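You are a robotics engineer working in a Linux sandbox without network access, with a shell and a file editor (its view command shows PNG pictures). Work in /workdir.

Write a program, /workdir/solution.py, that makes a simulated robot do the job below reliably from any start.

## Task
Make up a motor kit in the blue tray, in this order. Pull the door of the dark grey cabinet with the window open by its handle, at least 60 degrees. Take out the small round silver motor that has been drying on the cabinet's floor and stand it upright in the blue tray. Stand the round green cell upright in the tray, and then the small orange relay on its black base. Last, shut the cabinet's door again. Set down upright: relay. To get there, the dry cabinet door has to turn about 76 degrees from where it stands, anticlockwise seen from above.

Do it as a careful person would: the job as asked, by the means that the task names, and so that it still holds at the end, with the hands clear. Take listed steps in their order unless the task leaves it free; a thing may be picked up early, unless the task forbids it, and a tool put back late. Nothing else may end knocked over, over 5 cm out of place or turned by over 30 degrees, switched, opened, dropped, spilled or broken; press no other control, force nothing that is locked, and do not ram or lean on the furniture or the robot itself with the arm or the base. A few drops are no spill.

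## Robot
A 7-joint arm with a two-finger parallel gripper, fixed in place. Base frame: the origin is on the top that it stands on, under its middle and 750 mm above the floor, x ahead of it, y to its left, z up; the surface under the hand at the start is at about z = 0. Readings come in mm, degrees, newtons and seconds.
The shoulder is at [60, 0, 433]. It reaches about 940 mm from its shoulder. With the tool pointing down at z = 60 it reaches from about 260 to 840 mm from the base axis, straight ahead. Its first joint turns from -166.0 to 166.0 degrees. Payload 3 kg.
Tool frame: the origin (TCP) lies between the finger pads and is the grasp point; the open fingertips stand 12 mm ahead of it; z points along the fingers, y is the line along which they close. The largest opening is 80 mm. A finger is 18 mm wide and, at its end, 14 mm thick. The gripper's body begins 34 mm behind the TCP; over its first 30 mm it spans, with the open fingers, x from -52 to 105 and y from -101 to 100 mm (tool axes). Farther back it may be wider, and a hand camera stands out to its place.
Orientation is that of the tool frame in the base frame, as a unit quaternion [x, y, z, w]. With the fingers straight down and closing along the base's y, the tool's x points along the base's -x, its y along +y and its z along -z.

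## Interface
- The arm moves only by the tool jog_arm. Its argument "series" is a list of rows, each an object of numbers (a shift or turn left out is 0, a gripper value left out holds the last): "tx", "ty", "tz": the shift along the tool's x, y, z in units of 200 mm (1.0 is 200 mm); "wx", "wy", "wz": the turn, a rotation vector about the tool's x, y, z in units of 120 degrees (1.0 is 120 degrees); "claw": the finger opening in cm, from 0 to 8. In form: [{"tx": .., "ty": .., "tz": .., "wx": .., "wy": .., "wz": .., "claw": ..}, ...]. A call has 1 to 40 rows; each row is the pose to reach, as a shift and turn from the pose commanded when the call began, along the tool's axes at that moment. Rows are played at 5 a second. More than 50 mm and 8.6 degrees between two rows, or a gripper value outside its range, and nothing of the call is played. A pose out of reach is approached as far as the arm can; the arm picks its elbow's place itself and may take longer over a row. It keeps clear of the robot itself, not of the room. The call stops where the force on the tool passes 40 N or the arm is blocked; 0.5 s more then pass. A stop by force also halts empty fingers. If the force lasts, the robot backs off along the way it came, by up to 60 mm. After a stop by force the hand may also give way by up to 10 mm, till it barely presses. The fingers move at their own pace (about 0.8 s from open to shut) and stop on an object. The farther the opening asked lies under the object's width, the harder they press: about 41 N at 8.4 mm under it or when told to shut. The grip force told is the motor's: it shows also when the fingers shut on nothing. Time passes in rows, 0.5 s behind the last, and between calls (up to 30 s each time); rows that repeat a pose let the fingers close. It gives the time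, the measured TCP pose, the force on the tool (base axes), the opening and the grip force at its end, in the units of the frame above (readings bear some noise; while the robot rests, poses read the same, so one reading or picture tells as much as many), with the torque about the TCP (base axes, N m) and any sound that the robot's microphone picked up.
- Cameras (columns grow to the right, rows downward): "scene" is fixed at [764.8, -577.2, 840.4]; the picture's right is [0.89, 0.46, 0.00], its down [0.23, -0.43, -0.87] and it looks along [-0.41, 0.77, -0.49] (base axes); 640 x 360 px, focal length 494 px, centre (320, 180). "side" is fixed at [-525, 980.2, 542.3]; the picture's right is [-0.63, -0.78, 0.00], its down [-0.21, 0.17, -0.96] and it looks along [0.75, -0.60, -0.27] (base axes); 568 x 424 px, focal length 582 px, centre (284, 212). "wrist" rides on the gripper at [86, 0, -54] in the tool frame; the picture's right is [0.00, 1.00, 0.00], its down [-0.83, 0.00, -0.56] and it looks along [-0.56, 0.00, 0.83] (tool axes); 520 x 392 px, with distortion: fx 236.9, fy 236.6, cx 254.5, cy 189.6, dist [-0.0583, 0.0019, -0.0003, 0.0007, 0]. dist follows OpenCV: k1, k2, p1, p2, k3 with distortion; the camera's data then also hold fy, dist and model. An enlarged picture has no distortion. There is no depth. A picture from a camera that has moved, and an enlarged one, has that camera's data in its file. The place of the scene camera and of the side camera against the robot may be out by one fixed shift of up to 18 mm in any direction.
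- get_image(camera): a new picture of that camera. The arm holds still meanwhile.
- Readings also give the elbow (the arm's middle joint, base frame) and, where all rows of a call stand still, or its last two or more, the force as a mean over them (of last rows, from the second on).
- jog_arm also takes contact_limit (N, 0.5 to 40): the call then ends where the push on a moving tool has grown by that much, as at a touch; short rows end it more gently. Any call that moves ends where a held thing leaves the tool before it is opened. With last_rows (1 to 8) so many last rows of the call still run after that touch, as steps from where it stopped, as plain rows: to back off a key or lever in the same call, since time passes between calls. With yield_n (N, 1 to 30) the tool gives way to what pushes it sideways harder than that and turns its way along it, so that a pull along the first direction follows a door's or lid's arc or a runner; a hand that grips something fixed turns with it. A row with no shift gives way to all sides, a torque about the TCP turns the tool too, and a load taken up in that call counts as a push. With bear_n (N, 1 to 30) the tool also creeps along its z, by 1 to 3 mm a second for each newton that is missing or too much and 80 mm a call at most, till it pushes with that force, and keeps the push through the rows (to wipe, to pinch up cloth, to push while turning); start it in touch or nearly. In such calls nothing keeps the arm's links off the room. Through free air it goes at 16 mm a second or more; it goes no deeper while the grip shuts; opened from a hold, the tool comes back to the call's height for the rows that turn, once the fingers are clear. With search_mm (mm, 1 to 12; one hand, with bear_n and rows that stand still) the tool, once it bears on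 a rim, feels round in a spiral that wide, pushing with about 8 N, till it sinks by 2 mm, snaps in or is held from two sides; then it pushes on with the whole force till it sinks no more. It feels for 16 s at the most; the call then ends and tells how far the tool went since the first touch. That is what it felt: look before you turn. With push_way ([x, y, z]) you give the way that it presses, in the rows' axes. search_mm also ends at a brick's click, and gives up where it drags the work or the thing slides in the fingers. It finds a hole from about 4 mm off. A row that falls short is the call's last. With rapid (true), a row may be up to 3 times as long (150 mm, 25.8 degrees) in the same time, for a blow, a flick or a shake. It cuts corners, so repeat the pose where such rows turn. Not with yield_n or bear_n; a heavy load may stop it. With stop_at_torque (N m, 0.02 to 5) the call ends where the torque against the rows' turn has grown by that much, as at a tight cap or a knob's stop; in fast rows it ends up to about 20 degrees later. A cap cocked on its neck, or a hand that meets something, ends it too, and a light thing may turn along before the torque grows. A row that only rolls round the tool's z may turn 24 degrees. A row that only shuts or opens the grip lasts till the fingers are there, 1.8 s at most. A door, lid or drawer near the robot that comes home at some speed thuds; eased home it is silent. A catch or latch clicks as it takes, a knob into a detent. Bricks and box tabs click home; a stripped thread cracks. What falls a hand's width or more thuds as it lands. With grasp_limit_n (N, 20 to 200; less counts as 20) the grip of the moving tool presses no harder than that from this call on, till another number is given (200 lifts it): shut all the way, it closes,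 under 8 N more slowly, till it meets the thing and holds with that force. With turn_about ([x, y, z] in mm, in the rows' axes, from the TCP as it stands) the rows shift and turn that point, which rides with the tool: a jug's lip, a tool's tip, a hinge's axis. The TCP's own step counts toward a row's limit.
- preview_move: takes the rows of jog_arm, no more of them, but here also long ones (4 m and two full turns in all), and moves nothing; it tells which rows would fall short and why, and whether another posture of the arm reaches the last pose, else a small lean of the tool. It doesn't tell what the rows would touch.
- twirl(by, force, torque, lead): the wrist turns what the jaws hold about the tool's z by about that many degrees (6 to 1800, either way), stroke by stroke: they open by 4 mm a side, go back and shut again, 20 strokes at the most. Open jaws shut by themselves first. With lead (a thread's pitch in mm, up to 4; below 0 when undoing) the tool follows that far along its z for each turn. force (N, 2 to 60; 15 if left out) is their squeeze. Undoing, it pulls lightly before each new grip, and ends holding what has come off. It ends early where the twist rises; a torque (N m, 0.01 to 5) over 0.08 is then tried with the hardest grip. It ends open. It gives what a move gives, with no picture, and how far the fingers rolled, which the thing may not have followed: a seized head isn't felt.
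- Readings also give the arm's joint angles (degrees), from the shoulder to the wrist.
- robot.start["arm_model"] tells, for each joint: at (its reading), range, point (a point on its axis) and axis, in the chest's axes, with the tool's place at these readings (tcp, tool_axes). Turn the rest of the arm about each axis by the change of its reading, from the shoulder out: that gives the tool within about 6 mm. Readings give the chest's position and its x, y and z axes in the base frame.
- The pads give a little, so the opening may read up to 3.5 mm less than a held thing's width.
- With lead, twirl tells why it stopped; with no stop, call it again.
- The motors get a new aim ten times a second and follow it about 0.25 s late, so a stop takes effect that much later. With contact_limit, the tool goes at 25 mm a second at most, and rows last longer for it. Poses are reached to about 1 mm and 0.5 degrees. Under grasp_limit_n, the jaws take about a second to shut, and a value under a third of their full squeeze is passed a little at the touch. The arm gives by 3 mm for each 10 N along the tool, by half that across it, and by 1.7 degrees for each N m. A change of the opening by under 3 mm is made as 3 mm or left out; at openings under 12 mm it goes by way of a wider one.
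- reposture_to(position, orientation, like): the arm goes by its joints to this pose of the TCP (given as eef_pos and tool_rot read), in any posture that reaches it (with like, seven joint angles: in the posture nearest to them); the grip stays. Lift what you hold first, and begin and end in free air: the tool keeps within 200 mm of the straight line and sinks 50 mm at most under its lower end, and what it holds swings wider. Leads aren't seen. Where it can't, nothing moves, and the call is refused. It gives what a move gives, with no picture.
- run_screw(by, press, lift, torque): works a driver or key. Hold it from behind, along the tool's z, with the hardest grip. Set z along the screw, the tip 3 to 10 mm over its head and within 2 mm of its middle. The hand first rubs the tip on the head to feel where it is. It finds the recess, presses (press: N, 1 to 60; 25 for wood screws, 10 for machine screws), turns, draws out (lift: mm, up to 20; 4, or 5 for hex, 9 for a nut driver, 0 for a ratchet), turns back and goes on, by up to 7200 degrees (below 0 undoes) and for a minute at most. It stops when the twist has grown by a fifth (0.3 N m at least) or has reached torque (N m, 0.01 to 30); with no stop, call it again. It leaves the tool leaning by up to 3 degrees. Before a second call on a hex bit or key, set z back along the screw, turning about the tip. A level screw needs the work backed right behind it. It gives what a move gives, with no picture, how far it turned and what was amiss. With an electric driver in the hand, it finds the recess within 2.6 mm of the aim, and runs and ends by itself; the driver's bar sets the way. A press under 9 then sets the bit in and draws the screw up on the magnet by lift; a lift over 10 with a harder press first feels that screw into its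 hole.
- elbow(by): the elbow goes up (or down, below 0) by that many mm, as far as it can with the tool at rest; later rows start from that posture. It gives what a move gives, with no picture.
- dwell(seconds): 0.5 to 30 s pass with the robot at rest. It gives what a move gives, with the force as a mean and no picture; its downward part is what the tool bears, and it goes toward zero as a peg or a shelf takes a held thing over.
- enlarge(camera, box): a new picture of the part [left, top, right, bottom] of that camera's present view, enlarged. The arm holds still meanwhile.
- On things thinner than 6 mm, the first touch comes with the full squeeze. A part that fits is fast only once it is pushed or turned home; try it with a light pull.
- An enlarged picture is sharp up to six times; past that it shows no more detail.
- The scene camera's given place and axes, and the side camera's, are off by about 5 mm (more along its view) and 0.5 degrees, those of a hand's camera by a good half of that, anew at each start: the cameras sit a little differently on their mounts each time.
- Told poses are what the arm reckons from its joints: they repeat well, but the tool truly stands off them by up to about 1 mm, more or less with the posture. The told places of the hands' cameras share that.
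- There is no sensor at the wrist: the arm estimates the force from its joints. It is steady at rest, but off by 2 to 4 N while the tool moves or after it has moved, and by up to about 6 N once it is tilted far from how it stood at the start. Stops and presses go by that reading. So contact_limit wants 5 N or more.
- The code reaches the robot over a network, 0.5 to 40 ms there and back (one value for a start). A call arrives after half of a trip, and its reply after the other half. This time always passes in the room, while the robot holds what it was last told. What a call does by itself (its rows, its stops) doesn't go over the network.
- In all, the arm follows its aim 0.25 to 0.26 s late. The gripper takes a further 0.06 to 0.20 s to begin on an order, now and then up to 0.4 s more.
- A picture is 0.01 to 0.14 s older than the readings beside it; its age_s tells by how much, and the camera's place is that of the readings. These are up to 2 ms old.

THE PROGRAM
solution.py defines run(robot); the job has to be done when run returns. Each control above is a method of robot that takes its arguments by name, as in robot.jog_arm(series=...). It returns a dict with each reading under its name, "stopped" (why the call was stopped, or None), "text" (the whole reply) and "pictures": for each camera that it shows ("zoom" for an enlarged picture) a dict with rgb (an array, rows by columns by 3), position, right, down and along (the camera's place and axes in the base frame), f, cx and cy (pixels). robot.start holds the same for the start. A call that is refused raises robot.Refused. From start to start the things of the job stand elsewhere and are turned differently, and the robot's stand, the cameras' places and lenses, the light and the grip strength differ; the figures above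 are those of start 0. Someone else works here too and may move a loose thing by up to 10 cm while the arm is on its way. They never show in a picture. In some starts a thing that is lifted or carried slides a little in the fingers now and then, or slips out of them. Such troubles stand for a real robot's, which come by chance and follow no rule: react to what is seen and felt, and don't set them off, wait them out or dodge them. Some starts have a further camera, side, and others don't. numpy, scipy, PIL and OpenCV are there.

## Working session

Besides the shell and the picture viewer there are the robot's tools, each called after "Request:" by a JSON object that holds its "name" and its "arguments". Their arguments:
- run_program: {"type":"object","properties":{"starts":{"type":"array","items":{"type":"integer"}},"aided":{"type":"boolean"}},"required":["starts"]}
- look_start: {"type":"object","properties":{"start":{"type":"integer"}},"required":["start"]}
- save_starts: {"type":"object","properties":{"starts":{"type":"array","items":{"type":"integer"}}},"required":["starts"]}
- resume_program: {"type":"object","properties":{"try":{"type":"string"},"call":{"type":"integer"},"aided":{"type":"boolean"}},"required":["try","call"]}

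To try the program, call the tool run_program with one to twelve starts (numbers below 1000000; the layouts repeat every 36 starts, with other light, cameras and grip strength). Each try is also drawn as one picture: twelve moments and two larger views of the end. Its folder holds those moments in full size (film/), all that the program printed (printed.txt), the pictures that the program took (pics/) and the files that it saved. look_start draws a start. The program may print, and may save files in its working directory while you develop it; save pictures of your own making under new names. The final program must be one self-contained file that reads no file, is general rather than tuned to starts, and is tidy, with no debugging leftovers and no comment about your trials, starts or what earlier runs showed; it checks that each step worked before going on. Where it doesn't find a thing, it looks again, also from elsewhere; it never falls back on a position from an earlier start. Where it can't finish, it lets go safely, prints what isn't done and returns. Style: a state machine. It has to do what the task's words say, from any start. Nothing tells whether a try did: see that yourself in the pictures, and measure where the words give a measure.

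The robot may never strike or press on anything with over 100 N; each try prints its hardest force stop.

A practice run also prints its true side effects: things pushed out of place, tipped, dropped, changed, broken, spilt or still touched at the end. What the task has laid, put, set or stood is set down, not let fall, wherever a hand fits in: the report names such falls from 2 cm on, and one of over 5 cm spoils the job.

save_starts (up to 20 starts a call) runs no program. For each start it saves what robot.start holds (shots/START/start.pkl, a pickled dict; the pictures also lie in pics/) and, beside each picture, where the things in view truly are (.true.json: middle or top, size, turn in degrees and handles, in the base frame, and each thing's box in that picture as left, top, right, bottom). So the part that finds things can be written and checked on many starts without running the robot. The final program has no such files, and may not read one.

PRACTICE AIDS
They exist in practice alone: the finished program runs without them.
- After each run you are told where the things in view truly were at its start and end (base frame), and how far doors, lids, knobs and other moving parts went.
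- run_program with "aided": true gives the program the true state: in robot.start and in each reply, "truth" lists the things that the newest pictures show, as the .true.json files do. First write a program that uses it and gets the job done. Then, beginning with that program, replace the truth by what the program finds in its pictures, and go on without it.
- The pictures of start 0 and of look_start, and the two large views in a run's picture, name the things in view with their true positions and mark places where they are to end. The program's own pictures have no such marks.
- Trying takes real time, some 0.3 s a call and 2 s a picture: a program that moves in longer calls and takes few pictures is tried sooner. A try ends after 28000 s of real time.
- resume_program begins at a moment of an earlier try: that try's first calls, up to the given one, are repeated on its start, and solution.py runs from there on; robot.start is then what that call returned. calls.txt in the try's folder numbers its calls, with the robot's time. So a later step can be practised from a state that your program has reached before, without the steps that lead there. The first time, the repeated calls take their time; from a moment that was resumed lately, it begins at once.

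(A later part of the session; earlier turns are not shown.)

```bash
cd /workdir; ls; ls src dev old runs | head -150; wc -l src/*.py
```

```text
__pycache__
dev
keep
old
pics
runs
shots
solution.py
src
start0
dev:
a.png
aided1.py
b.png
build.sh
build_truth.sh
comp.py
cover.py
crops.py
data.py
dbg.py
dbg2.py
doorstudy.py
ed.py
ends.py
exp.py
fake.py
fing.py
fuzz.sh
inject.py
inject2.py
jig.py
k.py
kin.py
lg.sh
lg2.sh
lib0.py
lie.py
lie.sh
mk1.py
mont.py
ov.py
pack.py
paths.py
prof.py
reach.py
shape.py
sheet.py
show.py
spy.py
strip.py
t_cab.py
t_cell.py
t_edge.py
t_false.py
t_fing.py
t_first.py
t_fit.py
t_g.py
t_hover.py
t_hover2.py
t_incab.py
t_relay.py
t_search.py
t_self.py
t_tab.py
t_tab2.py
t_zoom.py
truth_eyes.py
util.py
v.py
why.py
why2.py
why3.py

old:
solution_021.py
src_v1
src_v2
src_v3
src_v4
src_v5
src_v6
src_v7

runs:
003_start0
004_start22
005_start0
006_start1
007_start30
008_start36
008_start38
008_start40
008_start45
008_start51
008_start52
008_start54
008_start59
008_start60
008_start63
008_start64
008_start67
009_start36
009_start45
010_start36
010_start40
011_start21
011_start36
011_start38
011_start45
011_start51
011_start52
011_start54
011_start59
011_start60
011_start63
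011_start64
011_start67
012_start38
013_start38
014_start38
015_start38
016_start21
016_start36
016_start38
016_start40
016_start45
016_start51
016_start52
016_start54
016_start59
016_start60
016_start63
016_start64
017_start10
017_start11
017_start12
017_start13
017_start14
017_start3
017_start38
017_start5
017_start6
017_start64
017_start7
017_start8
018_start17
018_start19
018_start20
018_start22
018_start25
018_start26
018_start29
018_start30
018_start32
018_start33
018_start34
018_start35
019_start33
   17 src/00_head.py
  147 src/10_arm.py
  223 src/20_world.py
  269 src/30_plan.py
  259 src/35_moves.py
  117 src/40_robot.py
  307 src/50_vision.py
  536 src/60_job.py
 1875 total
```

```bash
cd /workdir; cat src/60_job.py
```

```text
# --------------------------------------------------------------------------
# The job
# --------------------------------------------------------------------------

class State(Enum):
    CHOOSE = auto()
    FIND_CABINET = auto()
    SURVEY = auto()
    FIND_DOOR = auto()
    OPEN_DOOR = auto()
    LOCATE = auto()
    ROLL = auto()
    PICK = auto()
    CARRY = auto()
    SET_DOWN = auto()
    CHECK_KIT = auto()
    SHUT_DOOR = auto()
    RECOVER = auto()
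    GIVE_UP = auto()
    END = auto()


# Scores of a fit that is worth a closer look, that bears out what was expected, and that holds by itself.
HINT, FOUND, CERTAIN = 0.23, 0.3, 0.45
# The cell needs more than the others, as a green circuit board comes close to it.
PART_IS_CERTAIN = {MOTOR: CERTAIN, CELL: 0.52, RELAY: CERTAIN}
# Door angles to work at, and those that make way for a part that is under the door.
OPEN_ANGLES, NARROW_ANGLES = (76, 84, 68, 88, 64), (50, 35, 20)
SHUT_ANGLE = 2.0
CLOSE = (220, 270, 330)
# Bench places to look at, in the cabinet's frame, and from how far.
VANTAGES = (((-270, 150, 0), 450), ((-140, 240, 0), 300), ((-400, 240, 0), 300), ((-380, 10, 0), 300),
            ((-140, 40, 0), 300), ((-600, 100, 0), 350))
LOW_CARRY = 230.0
MOST_SETBACKS = 10


class Job:
    """Each state has a method of its name that does one step and returns the next state."""

    def __init__(self, robot):
        self.robot = robot
        self.arm = Arm(robot)
        self.room = Room()
        self.correction = None
        self.door_is_known = self.door_was_opened = False
        self.door_goal = None
        self.part = None
        self.hold = self.berths = self.placing = None
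        self.tray_is_checked = False
        self.whereabouts = {}
        self.failed_grasps = []
        self.touched, self.set_in_tray, self.done, self.abandoned = set(), set(), set(), set()
        self.setbacks = Counter()

    def run(self):
        state = State.CHOOSE
        while state is not State.END:
            try:
                state = getattr(self, state.name.lower())()
            except (Setback, self.robot.Refused) as setback:
                print(f"{state.name.lower().replace('_', ' ')}: {setback}")
                state = self.after_setback(state)
        self.report()

    def after_setback(self, state):
        self.setbacks[self.part] += 1
        if state is State.GIVE_UP:
            return State.END
        if self.setbacks[None] > MOST_SETBACKS:
            return State.GIVE_UP
        return State.CHOOSE if state is State.RECOVER else State.RECOVER

    def report(self):
        undone = [f"the {part.name} does not stand in the tray" for part in KIT if part not in self.done]
        if not self.door_was_opened:
            undone.insert(0, "the door was not opened")
        elif not self.door_is_known or self.room.door_angle > SHUT_ANGLE:
            undone.append("the door is not shut")
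        print("Not done: " + "; ".join(undone) + "." if undone else "The kit stands in the tray and the door is shut.")

    def next_part(self):
        """The first part that is still to do; but one that has gone astray is looked for before all."""
        waiting = [part for part in KIT if part not in self.done | self.abandoned]
        astray = [part for part in waiting if part in self.touched and part not in self.room.parts]
        return next(iter(astray + waiting), None)

    # ---- states ----

    def choose(self):
        """Goes on with the first thing that is still to do."""
        room = self.room
        if self.hold:
            return State.CARRY
        self.abandoned |= {part for part in KIT if self.setbacks[part] > MOST_SETBACKS}
        self.part = None
        if not room.cabinet:
            return State.FIND_CABINET
        if not self.door_is_known:
            return State.FIND_DOOR
        if not room.tray:
            return State.SURVEY
        if not self.next_part():
            return State.SHUT_DOOR if room.door_angle > SHUT_ANGLE else State.END
        if not self.door_goal or abs(room.door_angle - self.door_goal) > 3:
            return State.OPEN_DOOR
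        self.part = self.next_part()
        return State.LOCATE

    def find_cabinet(self):
        """First roughly, from the fixed cameras and from high up, then closely by its front panel."""
        pictures = [Picture(data, FREE_ROWS if camera == "wrist" else None)
                    for camera, data in self.robot.start["pictures"].items()]
        bearing = heading(locate_cabinet(pictures).frame.to_base(CABINET.middle))
        for turn in (0, 45, -45, 90, -90, 135, -135):
            target = spin(np.clip(wrap(bearing + turn), -150, 150)) @ [620, 0, 100]
            overview = self.view(target, heading(target) + np.array([0, 20, -20]), (35, 25, 45), (620, 680))
            pictures.append(overview)
            rough = locate_cabinet(pictures)
            if rough.frame and match([overview], CABINET, [rough.frame], 30, 6)[0].score > FOUND:
                break
        else:
            raise Setback("the cabinet is not in sight")
        self.room.cabinet = rough.frame
        try:
            yaws = rough.frame.yaw + np.array([0, 15, -15, 30, -30])
            front = self.view(rough.frame.to_base((0, 185, 80)), yaws, (55, 45, 35), (350, 400, 300))
        finally:
            self.room.cabinet = None
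        seen = measure_cabinet(front, rough.frame)
        if seen.score < FOUND:
            raise Setback("the cabinet's panel is not where it seemed to be")
        self.room.cabinet = seen.frame
        return State.CHOOSE

    def find_door(self):
        """Measures the door's angle from above."""
        room, cabinet = self.room, self.room.cabinet
        yaws = cabinet.yaw + np.array([0, -30, 30, -60, 60])
        picture = self.view(cabinet.to_base((-120, 180, 300)), yaws, (30, 20), (330, 380))
        angle, lead = measure_door(picture, room, np.arange(0, 93, 0.75))
        room.door_angle = angle if angle > SHUT_ANGLE else 0.0
        if lead < 0.07:
            raise Setback("the door does not show clearly")
        self.door_is_known = True
        return State.CHOOSE

    def survey(self):
        """Finds the tray, and the parts that stand on the bench."""
        room = self.room
        for picture, target in self.vantages():
            tray = find_tray([picture], room, target, 500)
            if tray.score > CERTAIN and not room.tray:
                room.tray = tray.frame
            for part in {CELL, RELAY} - set(room.parts):
                seen = best(find_part([picture], room, part, target, 400, False))
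                if seen.score > PART_IS_CERTAIN[part]:
                    self.note(part, seen.frame)
            if room.tray and CELL in room.parts and RELAY in room.parts:
                break
        if not room.tray:
            raise Setback("the tray is not in sight")
        return State.CHOOSE

    def open_door(self):
        waiting = [part for part in KIT if part in self.room.parts and part not in self.done]
        self.door_goal = self.door_goal or self.best_door_angle(waiting, OPEN_ANGLES)
        self.swing_door(self.door_goal)
        self.door_was_opened = self.door_is_known = True
        return State.CHOOSE

    def locate(self):
        """Looks for the part where it was last, then all over the bench."""
        room, part = self.room, self.part
        room.parts.pop(part, None)
        checked = []
        for picture, target, radius in self.searches(part):
            for seen in find_part([picture], room, part, target, radius, part in self.touched)[:3]:
                middle = seen.frame.to_base(part.middle)
                if seen.score < (CERTAIN if any(np.linalg.norm(middle - other) < 25 for other in checked) else HINT):
                    continue
                checked.append(middle)
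                if not self.confirm(part, seen, picture):
                    continue
                if part in self.set_in_tray and room.stands_in_tray(part):
                    self.done.add(part)
                return State.PICK if part is self.next_part() else State.CHOOSE
        self.touched.add(part)
        self.setbacks[part] += 3
        raise Setback(f"the {part.name} is not in sight")

    def pick(self):
        arm, room, part = self.arm, self.room, self.part
        _, self.berths, ranked = self.plan_transfer(room, part)
        if not ranked:
            narrow = () if room.in_cabinet(room.middle_of(part)) else NARROW_ANGLES
            self.door_goal = self.best_door_angle([part], OPEN_ANGLES + narrow)
            return State.ROLL if abs(self.door_goal - room.door_angle) < 3 else State.OPEN_DOOR
        hold, play = ranked[0].choice
        arm.open(hold.width + play)
        option = self.begin(self.by_carry(ranked))
        grasp, lifted, away = self.aimed(option.poses[3::3])
        self.failed_grasps.append(grasp)
        arm.move(grasp, contact_limit=12)
        arm.grip(hold.width)
        self.failed_grasps.pop()
        self.hold, self.tray_is_checked = hold, False
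        del room.parts[part]
        arm.move(lifted, away, step=8)
        return State.CARRY

    def roll(self):
        """Rolls a part that lies too close to a wall to be taken, with a light press on its top."""
        arm, room, part = self.arm, self.room, self.part
        ranked = [] if room.parts[part].upright else arm.rank(*strokes(room, part))
        self.setbacks[part] += 1 if ranked else 3
        if not ranked:
            raise Setback(f"the {part.name} is out of reach")
        arm.open(0)
        (touch, axes), *stroke = self.aimed(self.begin(ranked).poses[3::3])
        arm.move((touch + 6 * UP, axes), contact_limit=12)
        if not arm.feel_down(touch - 6 * UP):
            raise Setback(f"the fingers did not meet the {part.name}")
        press = arm.place - touch - 1.5 * UP
        arm.move(*((place + press, axes) for place in (touch, *(place for place, _ in stroke))), step=6)
        return State.CHOOSE

    def carry(self):
        """Takes the part to just over its place, and sees that the tray is still there."""
        arm, room, hold = self.arm, self.room, self.hold
        ranked = arm.rank(*carries(room, hold, arm.pose, self.berths), onward=True)
        if ranked:
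            self.placing = ranked[0]
            arm.move(*self.placing.poses[:-7])
        else:
            self.placing = self.begin(arm.rank(*placings(room, hold, self.berths)))
        if room.in_tray(self.placing.choice.origin) and not self.tray_is_checked:
            self.tray_is_checked = True
            if match([self.picture()], TRAY, [room.tray], 4, 1.5)[0].score < FOUND:
                self.look_at_tray()
                self.berths = tray_berths(room, hold.part)
                return State.CARRY
        return State.SET_DOWN

    def set_down(self):
        arm, room, hold = self.arm, self.room, self.hold
        berth, (place, _), away = self.placing.choice, self.placing.poses[-4], self.placing.poses[-1]
        if arm.feel_down(place - 8 * UP) and arm.place[2] > place[2] + 21:
            arm.move((place + HOVER * UP, arm.axes))
            self.berths = [other for other in self.berths if np.linalg.norm(other[0].origin - berth.origin) > 35]
            raise Setback(f"something is in the {hold.part.name}'s way down")
        self.hold = None
        self.note(hold.part, berth)
        arm.open(hold.width + RELEASE_PLAY)
        arm.move(away)
        if self.door_goal in NARROW_ANGLES and berth.upright:
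            self.door_goal = None
        if not room.in_tray(berth.origin):
            self.setbacks[hold.part] += 1
            return State.CHOOSE
        self.set_in_tray.add(hold.part)
        return State.CHECK_KIT

    def check_kit(self):
        """Sees that each part that was set in the tray stands there."""
        room, picture = self.room, self.look_at_tray()
        self.done.clear()
        for part in self.set_in_tray & set(room.parts):
            seen = best(find_part([picture], room, part, room.middle_of(part), 10, True))
            if seen.score > FOUND:
                self.note(part, part is CELL and cell_by_its_tab(picture, room, seen.frame) or seen.frame)
            else:
                del room.parts[part]
            if room.stands_in_tray(part):
                self.done.add(part)
        return State.CHOOSE

    def shut_door(self):
        self.swing_door(0.0)
        self.find_door()
        if self.room.door_angle:
            raise Setback("the door has not stayed shut")
        return State.CHECK_KIT

    def recover(self):
        """Frees the hand, unless it still has a good hold of a part, and backs away.
        A part that was lost may have knocked others over in the tray."""
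        was_loaded = bool(self.hold)
        if not (self.hold and self.arm.held_width) or self.setbacks[self.part] > MOST_SETBACKS:
            self.let_go()
        elif self.hold.can_stand and self.setbacks[self.part] % 3 == 0:
            self.berths = bench_berths(self.room, self.part)
        self.back_off()
        return State.CHECK_KIT if was_loaded and not self.hold and self.set_in_tray else State.CHOOSE

    def give_up(self):
        self.let_go()
        self.back_off()
        return State.END

    # ---- the hand ----

    def let_go(self):
        """Opens the jaws; a part that is still in them is first lowered till it stands."""
        arm, hold, self.hold = self.arm, self.hold, None
        arm.held_width = None
        if hold:
            floor = self.room.floor_under(arm.place)
            self.whereabouts[hold.part] = floor + 15 * UP
            if arm.opening > 3:
                arm.feel_down(floor + LOWEST_TCP * UP)
        if 3 < arm.opening < 31:
            arm.open(arm.opening + RELEASE_PLAY)

    def aimed(self, poses):
        """The poses, shifted to where the part shows from close by. From here on it counts as touched."""
        room, part = self.room, self.part
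        seen = fit_part([self.picture()], room, part, room.parts[part])
        shift = seen.frame.to_base(part.middle) - room.middle_of(part)
        if seen.score < HINT or np.linalg.norm(shift) > 9:
            raise Setback(f"the {part.name} is no longer where it was")
        self.touched.add(part)
        self.set_in_tray.discard(part)
        return [(place + shift, axes) for place, axes in poses]

    def back_off(self):
        boxes = self.room.boxes(without=self.part) + BENCH_TOP
        setting = Setting(boxes, self.arm.opening, self.hold and self.hold.spheres())
        ranked = self.arm.rank(*retreats(self.arm.pose, setting), onward=True)
        if ranked:
            self.arm.trace(ranked[0].poses, contact_limit=15)

    def begin(self, ranked):
        """Travels to the first of the ranked Options that it can. A load stays over the bench, and low, if it can."""
        free = Setting(self.room.boxes(), self.arm.opening, self.hold and self.hold.spheres(sag=16))
        if not self.hold or not ranked:
            return self.arm.begin(ranked, free)
        margins = self.room.to_edge([self.arm.place, ranked[0].poses[0][0]])
        fenced = replace(free, fences=[self.room.beyond_edge(min(EDGE_MARGIN, *margins) - 8)])
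        return self.arm.begin(ranked, replace(fenced, ceiling=LOW_CARRY), fenced, free)

    # ---- looking ----

    def picture(self):
        data = self.robot.get_image(camera="wrist")["pictures"]["wrist"]
        if self.correction is None:
            self.correction = camera_correction(Picture(data), self.arm.opening)
        return Picture(data, FREE_ROWS, self.correction)

    def view(self, target, yaws, pitches, distances):
        setting = Setting(self.room.boxes() + BENCH_CLUTTER, self.arm.opening, self.hold and self.hold.spheres(sag=16))
        self.begin(self.arm.rank(*views(self.room, target, yaws, pitches, distances, setting)))
        return self.picture()

    def view_close(self, target, yaw=None, pitches=(25, 10, 40, 55), distances=CLOSE):
        """A look at a place from near by, best along `yaw`, which else is away from the robot."""
        if self.room.in_cabinet(target):
            return self.view(target, self.room.cabinet.yaw + np.array([0, -15, 15, -30]), (50, 60, 70), (220, 270))
        if yaw is None:
            yaws = heading(target) + np.array([0, 30, -30, 60, -60, 90, -90, 120, -120, 150, -150])
        else:
            yaws = yaw + np.array([0, 180, 25, -25, 155, -155, 50, -50])
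        return self.view(target, yaws, pitches, distances)

    def enlarged(self, picture, target):
        """The surroundings of a point in the present view, enlarged."""
        half = np.array([80, 60]) * picture.focal / np.linalg.norm(target - picture.eye)
        middle = np.clip(picture.pixels(target)[0], half, np.array(picture.rgb.shape[1::-1]) - half)
        reply = self.robot.enlarge(camera="wrist", box=[int(edge) for edge in (*(middle - half), *(middle + half))])
        return Picture(reply["pictures"]["zoom"], correction=self.correction)

    def vantages(self):
        """Pictures of the bench from one place after another, each with the point that it looks at."""
        cabinet = self.room.cabinet
        yaws = cabinet.yaw + np.array([90, -90, 70, -70, 45, -45, 0])
        for point, distance in VANTAGES:
            target = cabinet.to_base(point)
            with suppress(NoRoom):
                yield self.view(target, yaws, (5, 20, 35), (distance, distance - 40, distance + 60)), target

    def searches(self, part):
        """Pictures to look for a part in, each with the middle and the radius of the search."""
        shelf = self.room.cabinet.to_base((70, 190, CABINET_FLOOR + 20))
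        target = self.whereabouts.get(part, shelf if part is MOTOR else None)
        if target is not None:
            with suppress(NoRoom):
                picture = self.view_close(target, distances=(320, 280, 240) if part in self.touched else CLOSE)
                yield picture, target, 200
                if not self.room.in_cabinet(target):
                    yield self.view_close(target, heading(picture.axes[:, 0]), (40, 25, 10)), target, 170
        for picture, target in self.vantages():
            yield picture, target, 350
        if part is MOTOR:
            yield self.view_close(shelf), shelf, 250

    def confirm(self, part, seen, picture):
        """Notes where the part is, if it shows plainly or an enlarged look from another side bears it out.
        In the cabinet, where nothing else is like the motor, a fainter fit will do for that."""
        middle = seen.frame.to_base(part.middle)
        if seen.score < PART_IS_CERTAIN[part] or not seen.frame.upright or np.linalg.norm(middle - picture.eye) > 340:
            yaw = heading(picture.axes[:, 0]) if seen.frame.upright else seen.frame.yaw
            try:
                picture = self.enlarged(self.view_close(middle, yaw, (40, 25, 10)), middle)
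            except NoRoom:
                return False
            seen = best(find_part([picture], self.room, part, middle, 10, part in self.touched))
        if seen.score < (FOUND if part is MOTOR and self.room.in_cabinet(middle) else PART_IS_CERTAIN[part]):
            return False
        self.note(part, seen.frame)
        if part is CELL and part in self.touched:
            self.note(part, self.tab_on_top(seen.frame, picture))
        return True

    def tab_on_top(self, frame, picture):
        """The cell's frame the right way round, for which its ends are looked at if need be."""
        found = cell_by_its_tab(picture, self.room, frame)
        for end in (frame, CELL.end_for_end(frame)):
            top = end.to_base(CELL.size[2] * UP)
            if not found:
                with suppress(NoRoom):
                    picture = self.view(top, end.yaw + np.array([180, 160, 200, 140, 220]), (45, 35, 55), CLOSE)
                    found = cell_by_its_tab(self.enlarged(picture, top), self.room, frame)
        return found or frame

    def note(self, part, frame):
        self.room.parts[part] = frame
        self.whereabouts[part] = self.room.middle_of(part)

    def look_at_tray(self):
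        """Finds the tray anew, looking further afield if need be, and returns a picture of it."""
        room = self.room
        picture = self.view_close(room.tray.to_base(15 * UP), pitches=(15, 30, 45))
        seen = find_tray([picture], room, room.tray.origin, 150)
        further = self.vantages()
        while seen.score < CERTAIN:
            picture, target = next(further, (None, None))
            if picture is None:
                raise Setback("the tray is not in sight")
            seen = find_tray([picture], room, target, 500)
        room.move_tray(seen.frame)
        return picture

    # ---- planning ----

    def plan_transfer(self, room, part):
        """The cost, the berths and the ranked picks for the hold that suits both picking and placing.
        A part that can't go straight into the tray is first stood on the bench or, failing that,
        laid where it is easier to take."""
        holds = upright_holds(part) if room.parts[part].upright else lying_holds(room, part)
        standable = [hold for hold in holds if hold.can_stand]
        for detour, (usable, berths_for) in enumerate(((standable, tray_berths), (standable, bench_berths),
                                                       (holds, partial(lying_berths, rank=self.arm.rank)))):
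            if usable and (detour < 2 or not room.parts[part].upright):
                berths = berths_for(room, part)
                cost, ranked = self.best_picks(room, usable, berths)
                if ranked:
                    return cost + 40 * detour, berths, ranked
        return 200, None, []

    def best_picks(self, room, holds, berths):
        lowest, chosen = np.inf, []
        for hold in holds:
            if hold.cost + 4 > lowest:
                break
            ways = placings(room, hold, berths)
            if not shortlist(*ways):
                continue
            for options, settings in picks(room, hold, self.failed_grasps):
                ranked = self.arm.rank([option for option in options if option.cost + 4 < lowest], settings)
                if ranked and ranked[0].cost + 2 < lowest:
                    placing = self.arm.planner.rank(*ways, ranked[0].posture)
                    if not placing:
                        break
                    if ranked[0].cost + placing[0].cost < lowest:
                        lowest, chosen = ranked[0].cost + placing[0].cost, ranked
        return lowest, chosen

    def by_carry(self, ranked):
        """The best few of the ranked picks, reordered by how well the part can be carried on from them."""
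        def cost(pick):
            ways = carries(self.room, pick.choice[0], pick.poses[-1], self.berths)
            onward = self.arm.planner.rank(*ways, pick.last_posture, onward=True)
            return pick.cost + (onward[0].cost if onward else 45)

        return sorted(distinct(ranked, 6), key=cost)

    def best_door_angle(self, parts, angles):
        """The angle that leaves the arm the most room to transfer the parts."""
        costs = {self.door_goal: 190} if self.door_goal else {}
        for angle in (angle for angle in angles if angle not in costs):
            room = replace(self.room, door_angle=angle, parts=dict(self.room.parts))
            each = [0]
            for part in parts:
                each.append(self.plan_transfer(room, part)[0])
                del room.parts[part]
            swing = self.arm.rank(*swings(self.room, angle))
            costs[angle] = sum(each) + (swing[0].cost if swing else 1e3) + abs(angle - OPEN_ANGLES[0]) / 3
            if swing and max(each) < (150 if self.door_goal else 18):
                break
        return min(costs, key=costs.get)

    # ---- the door ----

    def swing_door(self, goal):
        """Takes the handle and leads the door round its hinge, giving way to what pushes across the arc.
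        A door to be shut is eased home till its catch has clicked and it bears on its frame."""
        arm, room = self.arm, self.room
        arm.open(HANDLE_OPENING)
        option = self.begin(arm.rank(*swings(room, goal)))
        self.door_is_known = False
        arm.move(option.poses[2], contact_limit=12)
        free = arm.force
        arm.grip(HANDLE_WIDTH)
        end = goal or min(2.5, room.door_angle)
        stages = np.array_split(np.linspace(room.door_angle, end, 43)[1:], 7)
        if not goal:
            stages += [[angle, angle] for angle in np.arange(end - 0.3, -2.5, -0.3)]
        aim, give, clicked = option.poses[2], np.zeros(3), False
        for angles in stages:
            inward, force = room.door.axes[:, 0], arm.force - free
            clicked |= arm.clicked
            if not goal and room.door_angle < 1.5 and -force @ inward > (8 if clicked else 28):
                break
            give += 0.1 * (force - (force @ inward) * inward)
            poses = [handle_pose(room.cabinet.turned(angle).shifted(give), *option.choice) for angle in angles]
            if not arm.follow(poses, origin=aim):
                room.door_angle = wrap(heading(room.cabinet.to_local(arm.place - give)) - heading(HANDLE))
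                raise Setback(f"the door is held up ({arm.stopped})")
            aim, room.door_angle = poses[-1], angles[-1]
        room.door_angle = goal
        arm.open(HANDLE_OPENING)
        arm.move((option.poses[-1][0] + give, option.poses[-1][1]))


def run(robot):
    Job(robot).run()
```

```bash
cd /workdir; cat src/50_vision.py
```

```text
# --------------------------------------------------------------------------
# Seeing: a shape is drawn as the camera would see it, and matched by edges and colour
# --------------------------------------------------------------------------

EDGE_SHARE = 0.6
GRAIN = 0.012


def ramp(values, start, end):
    return np.clip((values - start) / (end - start), 0, 1)


def colour_map(rgb, colour):
    """How well each pixel fits the colour, from 0 to 1."""
    red, green, blue = np.log(rgb + 6).transpose(2, 0, 1)
    if colour == "green":
        return ramp(np.minimum(green - red, green - blue + 0.05), 0.05, 0.25)
    if colour == "blue":
        return ramp(blue - green, 0.25, 0.42) * ramp(blue - red, 0.3, 0.5)
    if colour == "orange":
        return ramp(red - blue, 0.55, 0.95) * ramp(red - green, 0.0, 0.15)
    if colour == "grey":
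        return ramp(np.ptp([red, green, blue], axis=0), 0.4, 0.17)
    if colour == "pale":
        return ramp(rgb.min(axis=2), 45, 85)
    if colour == "dark":
        return ramp(rgb[..., 0], 135, 75) * ramp(np.abs(blue - red), 0.6, 0.4)
    return ramp(rgb.max(axis=2), 85, 45)


def edge_map(image):
    """Edges of any contrast, as their strength times the cosine and sine of twice their direction."""
    shape = (*image.shape[:2], -1)
    image = cv2.GaussianBlur(image, (0, 0), 0.9)
    gx, gy = (cv2.Sobel(image, cv2.CV_32F, *order, scale=1 / 8).reshape(shape) for order in ((1, 0), (0, 1)))
    xx, yy, xy = ((a * b).mean(axis=2) for a, b in ((gx, gx), (gy, gy), (gx, gy)))
    scale = 0.5 * (xx + yy) + 1.2 * cv2.GaussianBlur(xx + yy, (0, 0), 2.0) + GRAIN ** 2
    return np.dstack([(xx - yy) / scale, 2 * xy / scale])


def cast(shape, frame, eye, rays):
    """Where rays first meet a shape, in ray lengths, and on which face: 3 times the solid's number plus an axis."""
    start = frame.to_local(eye).astype(np.float32)
    rays = np.ascontiguousarray((rays @ frame.axes.astype(np.float32)).transpose(2, 0, 1))
    depth, face = np.full(rays.shape[1:], np.inf, np.float32), np.full(rays.shape[1:], -1)
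    with np.errstate(divide="ignore", invalid="ignore"):
        for n, solid in enumerate(shape.solids):
            low, high = np.float32(solid.low) - start, np.float32(solid.high) - start
            a, b = low[:, None, None] / rays, high[:, None, None] / rays
            enter, leave = np.minimum(a, b), np.maximum(a, b)
            if solid.is_round:
                (x, y, _), radius = (low + high) / 2, (high[0] - low[0]) / 2
                flat, towards = rays[0] ** 2 + rays[1] ** 2, rays[0] * x + rays[1] * y
                root = np.sqrt(towards ** 2 - flat * (x * x + y * y - radius ** 2))
                enter[:2], leave[:2] = (towards - root) / flat, (towards + root) / flat
            first = enter.max(axis=0)
            hit = (first > 0) & (first < np.minimum(leave.min(axis=0), depth))
            depth[hit], face[hit] = first[hit], 3 * n + enter[:, hit].argmax(axis=0)
    return depth, face


class Picture:
    """A camera's picture. `rows` limits the part in use; `correction` shifts the camera along its own axes."""

    def __init__(self, data, rows=None, correction=(0, 0, 0)):
        self.rgb = np.asarray(data["rgb"], np.float32)[:rows]
        self.axes = np.array([data["right"], data["down"], data["along"]], float).T
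        self.eye = np.array(data["position"], float) + self.axes @ correction
        self.focal = np.array([data["f"], data.get("fy") or data["f"]])
        self.centre = np.array([data["cx"], data["cy"]]) - 0.5
        self.k1, self.k2 = (0, 0) if data.get("dist") is None else data["dist"][:2]

    def pixels(self, points):
        """Where points show, and whether they are within the picture."""
        local = (points - self.eye) @ self.axes
        flat = np.clip(local[..., :2] / np.maximum(local[..., 2:], 1e-3), -1.5, 1.5)
        square = (flat ** 2).sum(axis=-1, keepdims=True)
        pixels = self.centre + self.focal * flat * (1 + self.k1 * square + self.k2 * square ** 2)
        inside = (pixels >= 0) & (pixels <= np.array(self.rgb.shape[1::-1]) - 1)
        return pixels.astype(np.float32), inside.all(axis=-1) & (local[..., 2] > 0)

    def colours(self, points):
        """The colours where rows of points show."""
        return cv2.remap(self.rgb, self.pixels(points)[0], None, cv2.INTER_LINEAR, borderMode=cv2.BORDER_REPLICATE)


class Patch:
    """A picture round a point, redrawn as if looked at squarely, with `scale` mm to a pixel."""

    def __init__(self, picture, centre, half, scale, colours, hiders):
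        self.eye, self.half, self.scale, self.colours = picture.eye, half, scale, colours
        self.distance = np.linalg.norm(centre - self.eye)
        along = (centre - self.eye) / self.distance
        right = np.cross(picture.axes[:, 1], along)
        right /= np.linalg.norm(right)
        self.axes = np.column_stack([right, np.cross(along, right), along])
        x, y = np.meshgrid(*[np.arange(-half, half + 1) * scale] * 2)
        self.rays = np.float32(np.dstack([x, y, np.full_like(x, self.distance, float)]) @ self.axes.T)
        pixels, self.shown = picture.pixels(self.eye + self.rays)
        shrink = scale * picture.focal[0] / self.distance
        rgb = cv2.GaussianBlur(picture.rgb, (0, 0), 0.4 * shrink) if shrink > 1.3 else picture.rgb
        self.rgb = cv2.remap(rgb, pixels, None, cv2.INTER_CUBIC, borderMode=cv2.BORDER_REPLICATE).clip(0, 255)
        for shape, frame in hiders:
            self.shown &= cast(shape, frame, self.eye, self.rays)[0] > 1 - 30 / self.distance
        tints = [colour_map(self.rgb, colour) - 0.5 for colour in colours]
        self.features = np.float32(np.dstack([edge_map(np.log(self.rgb + 15)), *tints]) * self.shown[..., None])

    def template(self, shape, frame, half):
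        """Weights for the features, whose sum is near 1 where the shape is and near 0 elsewhere."""
        inner = slice(self.half - half, self.half + half + 1)
        face = cast(shape, frame, self.eye, self.rays[inner, inner])[1]
        edges = edge_map(np.float32(face))
        tints = []
        for colour in self.colours:
            own = np.array([solid.colour == colour for solid in shape.solids] + [False])[face // 3]
            beside = ~own & (cv2.dilate(np.uint8(own), cv2.getStructuringElement(cv2.MORPH_ELLIPSE, (11, 11))) > 0)
            tints.append((own - beside * own.sum() / (beside.sum() + 1)) / (np.sqrt(own.sum()) + 1))
        weight = (1 - EDGE_SHARE) / (sum(tint.clip(0).sum() for tint in tints) + 1e-6)
        return np.float32(np.dstack([EDGE_SHARE * edges / ((edges ** 2).sum() + 1e-6), *(weight * t for t in tints)]))

    def scores(self, shape, frame, half, points):
        """How well the shape fits when it is moved from the patch's centre to each of the points."""
        response = cv2.matchTemplate(self.features, self.template(shape, frame, half), cv2.TM_CCORR)
        local = (points - self.eye) @ self.axes
        pixels = local[:, :2] / local[:, 2:] * self.distance / self.scale + self.half - half
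        return cv2.remap(response, np.float32(pixels[None]), None, cv2.INTER_CUBIC, borderMode=cv2.BORDER_REPLICATE)[0]


@dataclass
class Sighting:
    score: float
    frame: Frame


def best(sightings):
    return max(sightings, key=lambda sighting: sighting.score, default=Sighting(0.0, None))


def match(pictures, shape, frames, reach, scale, hiders=(), plane=np.eye(3)[:2]):
    """The best fit of each of the frames when it may shift by up to `reach` along the plane."""
    centre, radius = np.mean([frame.to_base(shape.middle) for frame in frames], axis=0), np.linalg.norm(shape.size) / 2
    steps = np.arange(-reach, reach + 1e-6, scale / 2 if reach < 12 * scale else scale)
    shifts = np.array(list(product(steps, steps))) @ plane
    colours = sorted({solid.colour for solid in shape.solids} - {None})
    scores = np.zeros((len(frames), len(shifts)))
    for picture in pictures:
        half = int(radius / scale / np.sqrt(max(1 - (radius / np.linalg.norm(centre - picture.eye)) ** 2, 0.4))) + 4
        patch = Patch(picture, centre, half + 3 + int(1.4 * reach / scale), scale, colours, hiders)
        if patch.shown.any():
            scores += [patch.scores(shape, frame, half, centre + shifts) for frame in frames]
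    return [Sighting(row.max() / len(pictures), frame.shifted(shifts[row.argmax()]))
            for frame, row in zip(frames, scores)]


def refine(pictures, shape, frame, steps, hiders=()):
    """Homes in on a shape; each step gives the reach, the scale and the turns to try."""
    for reach, scale, turns in steps:
        frames = [frame.turned(turn, shape.middle) for turn in turns]
        sighting = best(match(pictures, shape, frames, reach, scale, hiders))
        frame = sighting.frame
    return sighting


def leading(sightings, shape, count):
    """The best sightings that differ from each other, best first."""
    kept, outlines = [], []
    for sighting in sorted(sightings, key=lambda sighting: -sighting.score):
        corners = sighting.frame.to_base(shape.corners)
        if len(kept) < count and all(np.abs(corners - other).max() > shape.size.max() / 2 for other in outlines):
            kept.append(sighting)
            outlines.append(corners)
    return kept


def tiles(room, pictures, around, radius, step):
    """Spots on the bench and the cabinet's floor that show in the pictures, within the radius."""
    xs, ys = 10 + step * (np.arange(-int(1000 / step), int(280 / step)) + 0.5), np.arange(-200, 400, step)
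    spots = [room.floor_under(room.cabinet.to_base((x, y, 0))) for x, y in product(xs, ys)]
    return [spot for spot in spots if np.linalg.norm((spot - around)[:2]) < radius + 0.7 * step
            and (room.door_angle > 30 or not room.in_cabinet(spot)) and any(p.pixels(spot)[1] for p in pictures)]


def camera_correction(picture, opening):
    """How far the wrist camera sits from its told place, along its axes, as the fingers in its picture show."""
    pad, back = opening / 2 + np.array([0, 9.4]), opening / 2 + np.array([9.4, 13.2])
    fingers = Shape(*(Solid((-8.8, min(side * y), -4.5), (8.8, max(side * y), 13), colour)
                      for side in (-1, 1) for y, colour in ((pad, "dark"), (back, None))))
    axes = picture.axes @ spin(-90) @ hand(0, CAMERA_PITCH).T @ hand(0, 0)
    tcp = picture.eye - axes @ CAMERA_PLACE
    along = (tcp - picture.eye) / np.linalg.norm(CAMERA_PLACE)
    frames = [Frame(tcp + depth * along, 0, axes) for depth in np.arange(-12, 12.1, 0.75)]
    seen = best(match([picture], fingers, frames, 9, 0.5, plane=np.array([axes[:, 1], np.cross(along, axes[:, 1])])))
    return (tcp - seen.frame.origin) @ picture.axes if seen.score > 0.25 else np.zeros(3)


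def locate_cabinet(pictures):
    """Searches all round the robot for a cabinet whose door is turned its way."""
    found = []
    for x, y in product(range(-1120, 1121, 160), repeat=2):
        if 500 < np.hypot(x, y) < 1150:
            frames = [CABINET.resting(np.array([x, y, 0]), heading((x, y)) + turn) for turn in range(-60, 61, 12)]
            found += match(pictures, CABINET, frames, 96, 12)
    steps = ((60, 10, range(-12, 13, 6)), (20, 6, range(-4, 5, 2)))
    return best(refine(pictures, CABINET, seen.frame, steps) for seen in leading(found, CABINET, 6))


def measure_cabinet(picture, guess):
    steps = ((44, 4, range(-12, 13, 3)), (8, 2, range(-2, 3)), (3, 1.2, np.arange(-0.6, 0.7, 0.3)))
    return refine([picture], CABINET_PANEL, guess, steps)


def measure_door(picture, room, angles):
    """The angle, out of those given, at which the door fits the picture best, and by how much it beats the rest."""
    scores = [match([picture], DOOR, [room.cabinet.turned(angle)], 1.5, 1.5)[0].score for angle in angles]
    return angles[np.argmax(scores)], max(scores) - np.median(scores)


def find_tray(pictures, room, around, radius):
    hiders = [(CABINET_WALLS, room.cabinet), (DOOR, room.door), (STAND_PLATE, BASE)]
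    found = []
    for spot in tiles(room, pictures, around, radius, 80):
        if not room.in_cabinet(spot):
            frames = [Frame(spot * [1, 1, 0], yaw) for yaw in range(0, 180, 15)]
            found += match(pictures, TRAY, frames, 52, 4, hiders)
    steps = ((24, 3, (-10, -5, 0, 5, 10)), (6, 1.5, (-3, -1.5, 0, 1.5, 3)), (2, 1, (-0.7, 0, 0.7)))
    return best(refine(pictures, TRAY, seen.frame, steps, hiders) for seen in leading(found, TRAY, 3))


def fit_part(pictures, room, part, frame, reach=10):
    """Homes in on a part that is about where the frame says."""
    turns = (0,) if part.is_round and frame.upright else np.arange(-2, 3)
    frame = part.resting(room.floor_under(frame.to_base(part.middle)), frame.yaw, frame.rest)
    steps = ((reach, 1, 8 * np.array(turns)), (3, 0.7, 2.5 * np.array(turns)))
    return refine(pictures, part, frame, steps, room.things(without=part) + [(STAND_PLATE, BASE)])


def sheen(picture, frames):
    """What to add to the scores of lying motors. The can mirrors what is round it, so that it has
    few edges in the blue tray; only its crest is always grey."""
    axes = np.array([frame.to_base(np.linspace(6, 34, 8)[:, None] * UP) for frame in frames])
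    along = np.array([frame.axes[:, 2] for frame in frames])[:, None]
    across = 20 * np.cross(along, UP)
    grey = np.sort(colour_map(picture.colours(axes + 13 * (UP - along[..., 2:] * along)), "grey"))[:, 1]
    blue = colour_map(picture.colours(np.hstack([axes - across, axes + across])), "blue").mean(axis=1)
    return 0.2 * grey * blue - 0.25 * (1 - grey)


def core_gaps(room, part, frames):
    """For each frame, the distance from the part's axis to the nearest other thing."""
    cores = [frame.to_base(np.linspace(9, part.size[2] - 9, 5)[:, None] * UP) for frame in frames]
    return distance_to(room.solids(without=part), cores).min(axis=1)


def weighed(pictures, room, part, sightings):
    """The sightings that do not put the part into some other thing, a lying motor's with its sheen counted in."""
    if not sightings:
        return []
    frames = [seen.frame for seen in sightings]
    extras = np.mean([sheen(picture, frames) for picture in pictures], axis=0) * (part is MOTOR)
    return [Sighting(seen.score + extra * (not seen.frame.upright), seen.frame)
            for seen, extra, gap in zip(sightings, extras, core_gaps(room, part, frames)) if gap > 5]


def leaning_fits(pictures, room, part, frame):
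    """Fits of a round part that rests with one end on some other thing, about where it seems to lie."""
    if frame.upright or not part.is_round or core_gaps(room, part, [frame])[0] > 30:
        return []
    frames = [part.resting(frame.to_base(part.middle), frame.yaw, tipped(tilt)) for tilt in (45, 58, 72, 108, 122, 135)]
    fits = [fit_part(pictures, room, part, frame, reach=16) for frame in frames]
    gaps = core_gaps(room, part, [seen.frame for seen in fits])
    return [Sighting(seen.score - 0.03, seen.frame) for seen, gap in zip(fits, gaps) if gap < 18]


def find_part(pictures, room, part, around, radius, may_lie):
    """The fits of a part within the radius and clear of other things, best first: upright or, if it may, lying."""
    poses = [(yaw, np.eye(3)) for yaw in range(0, 360, 360 if part.is_round else 24)]
    if may_lie:
        poses += product(range(0, 360, 24), part.lying_rests)
    hiders = room.things(without=part) + [(STAND_PLATE, BASE)]
    found = []
    for spot in tiles(room, pictures, around, radius, 56):
        for upright in (True, False)[:1 + may_lie]:
            frames = [part.resting(spot, yaw, rest) for yaw, rest in poses if (rest[2, 2] > 0.9) == upright]
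            found += match(pictures, part, frames, 36, 1.5, hiders)
    rough = leading(weighed(pictures, room, part, found), part, 8)
    found = [fit_part(pictures, room, part, seen.frame) for seen in rough]
    for seen in leading(found, part, 3):
        found += leaning_fits(pictures, room, part, seen.frame)
    return leading(weighed(pictures, room, part, found), part, 8)


def cell_by_its_tab(picture, room, frame):
    """The cell's frame with its top at the end that has the metal tab; None if neither end shows.
    The tab crosses the middle of its end, which in any light is then far less green than beside it."""
    disc = np.array([[(x, y, CELL.size[2]) for x, y in product(range(-10, 11), repeat=2) if np.hypot(x, y) <= 10]])
    inner = np.hypot(disc[..., 0], disc[..., 1]) <= 7
    for end in (frame, CELL.end_for_end(frame)):
        face = end.to_base(disc)
        middle = face.mean(axis=(0, 1))
        if (unit(picture.eye - middle) @ end.axes[:, 2] > 0.35 and picture.pixels(face)[1].all()
                and distance_to(room.solids(without=CELL), np.linspace(middle, picture.eye, 200)).min() > 5):
            red, green, _ = np.log(picture.colours(face) + 6).transpose(2, 0, 1)
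            is_plain = np.percentile((green - red)[inner], 25) > max(0.1, 0.62 * np.percentile(green - red, 85))
            return CELL.end_for_end(end) if is_plain else end
    return None
```

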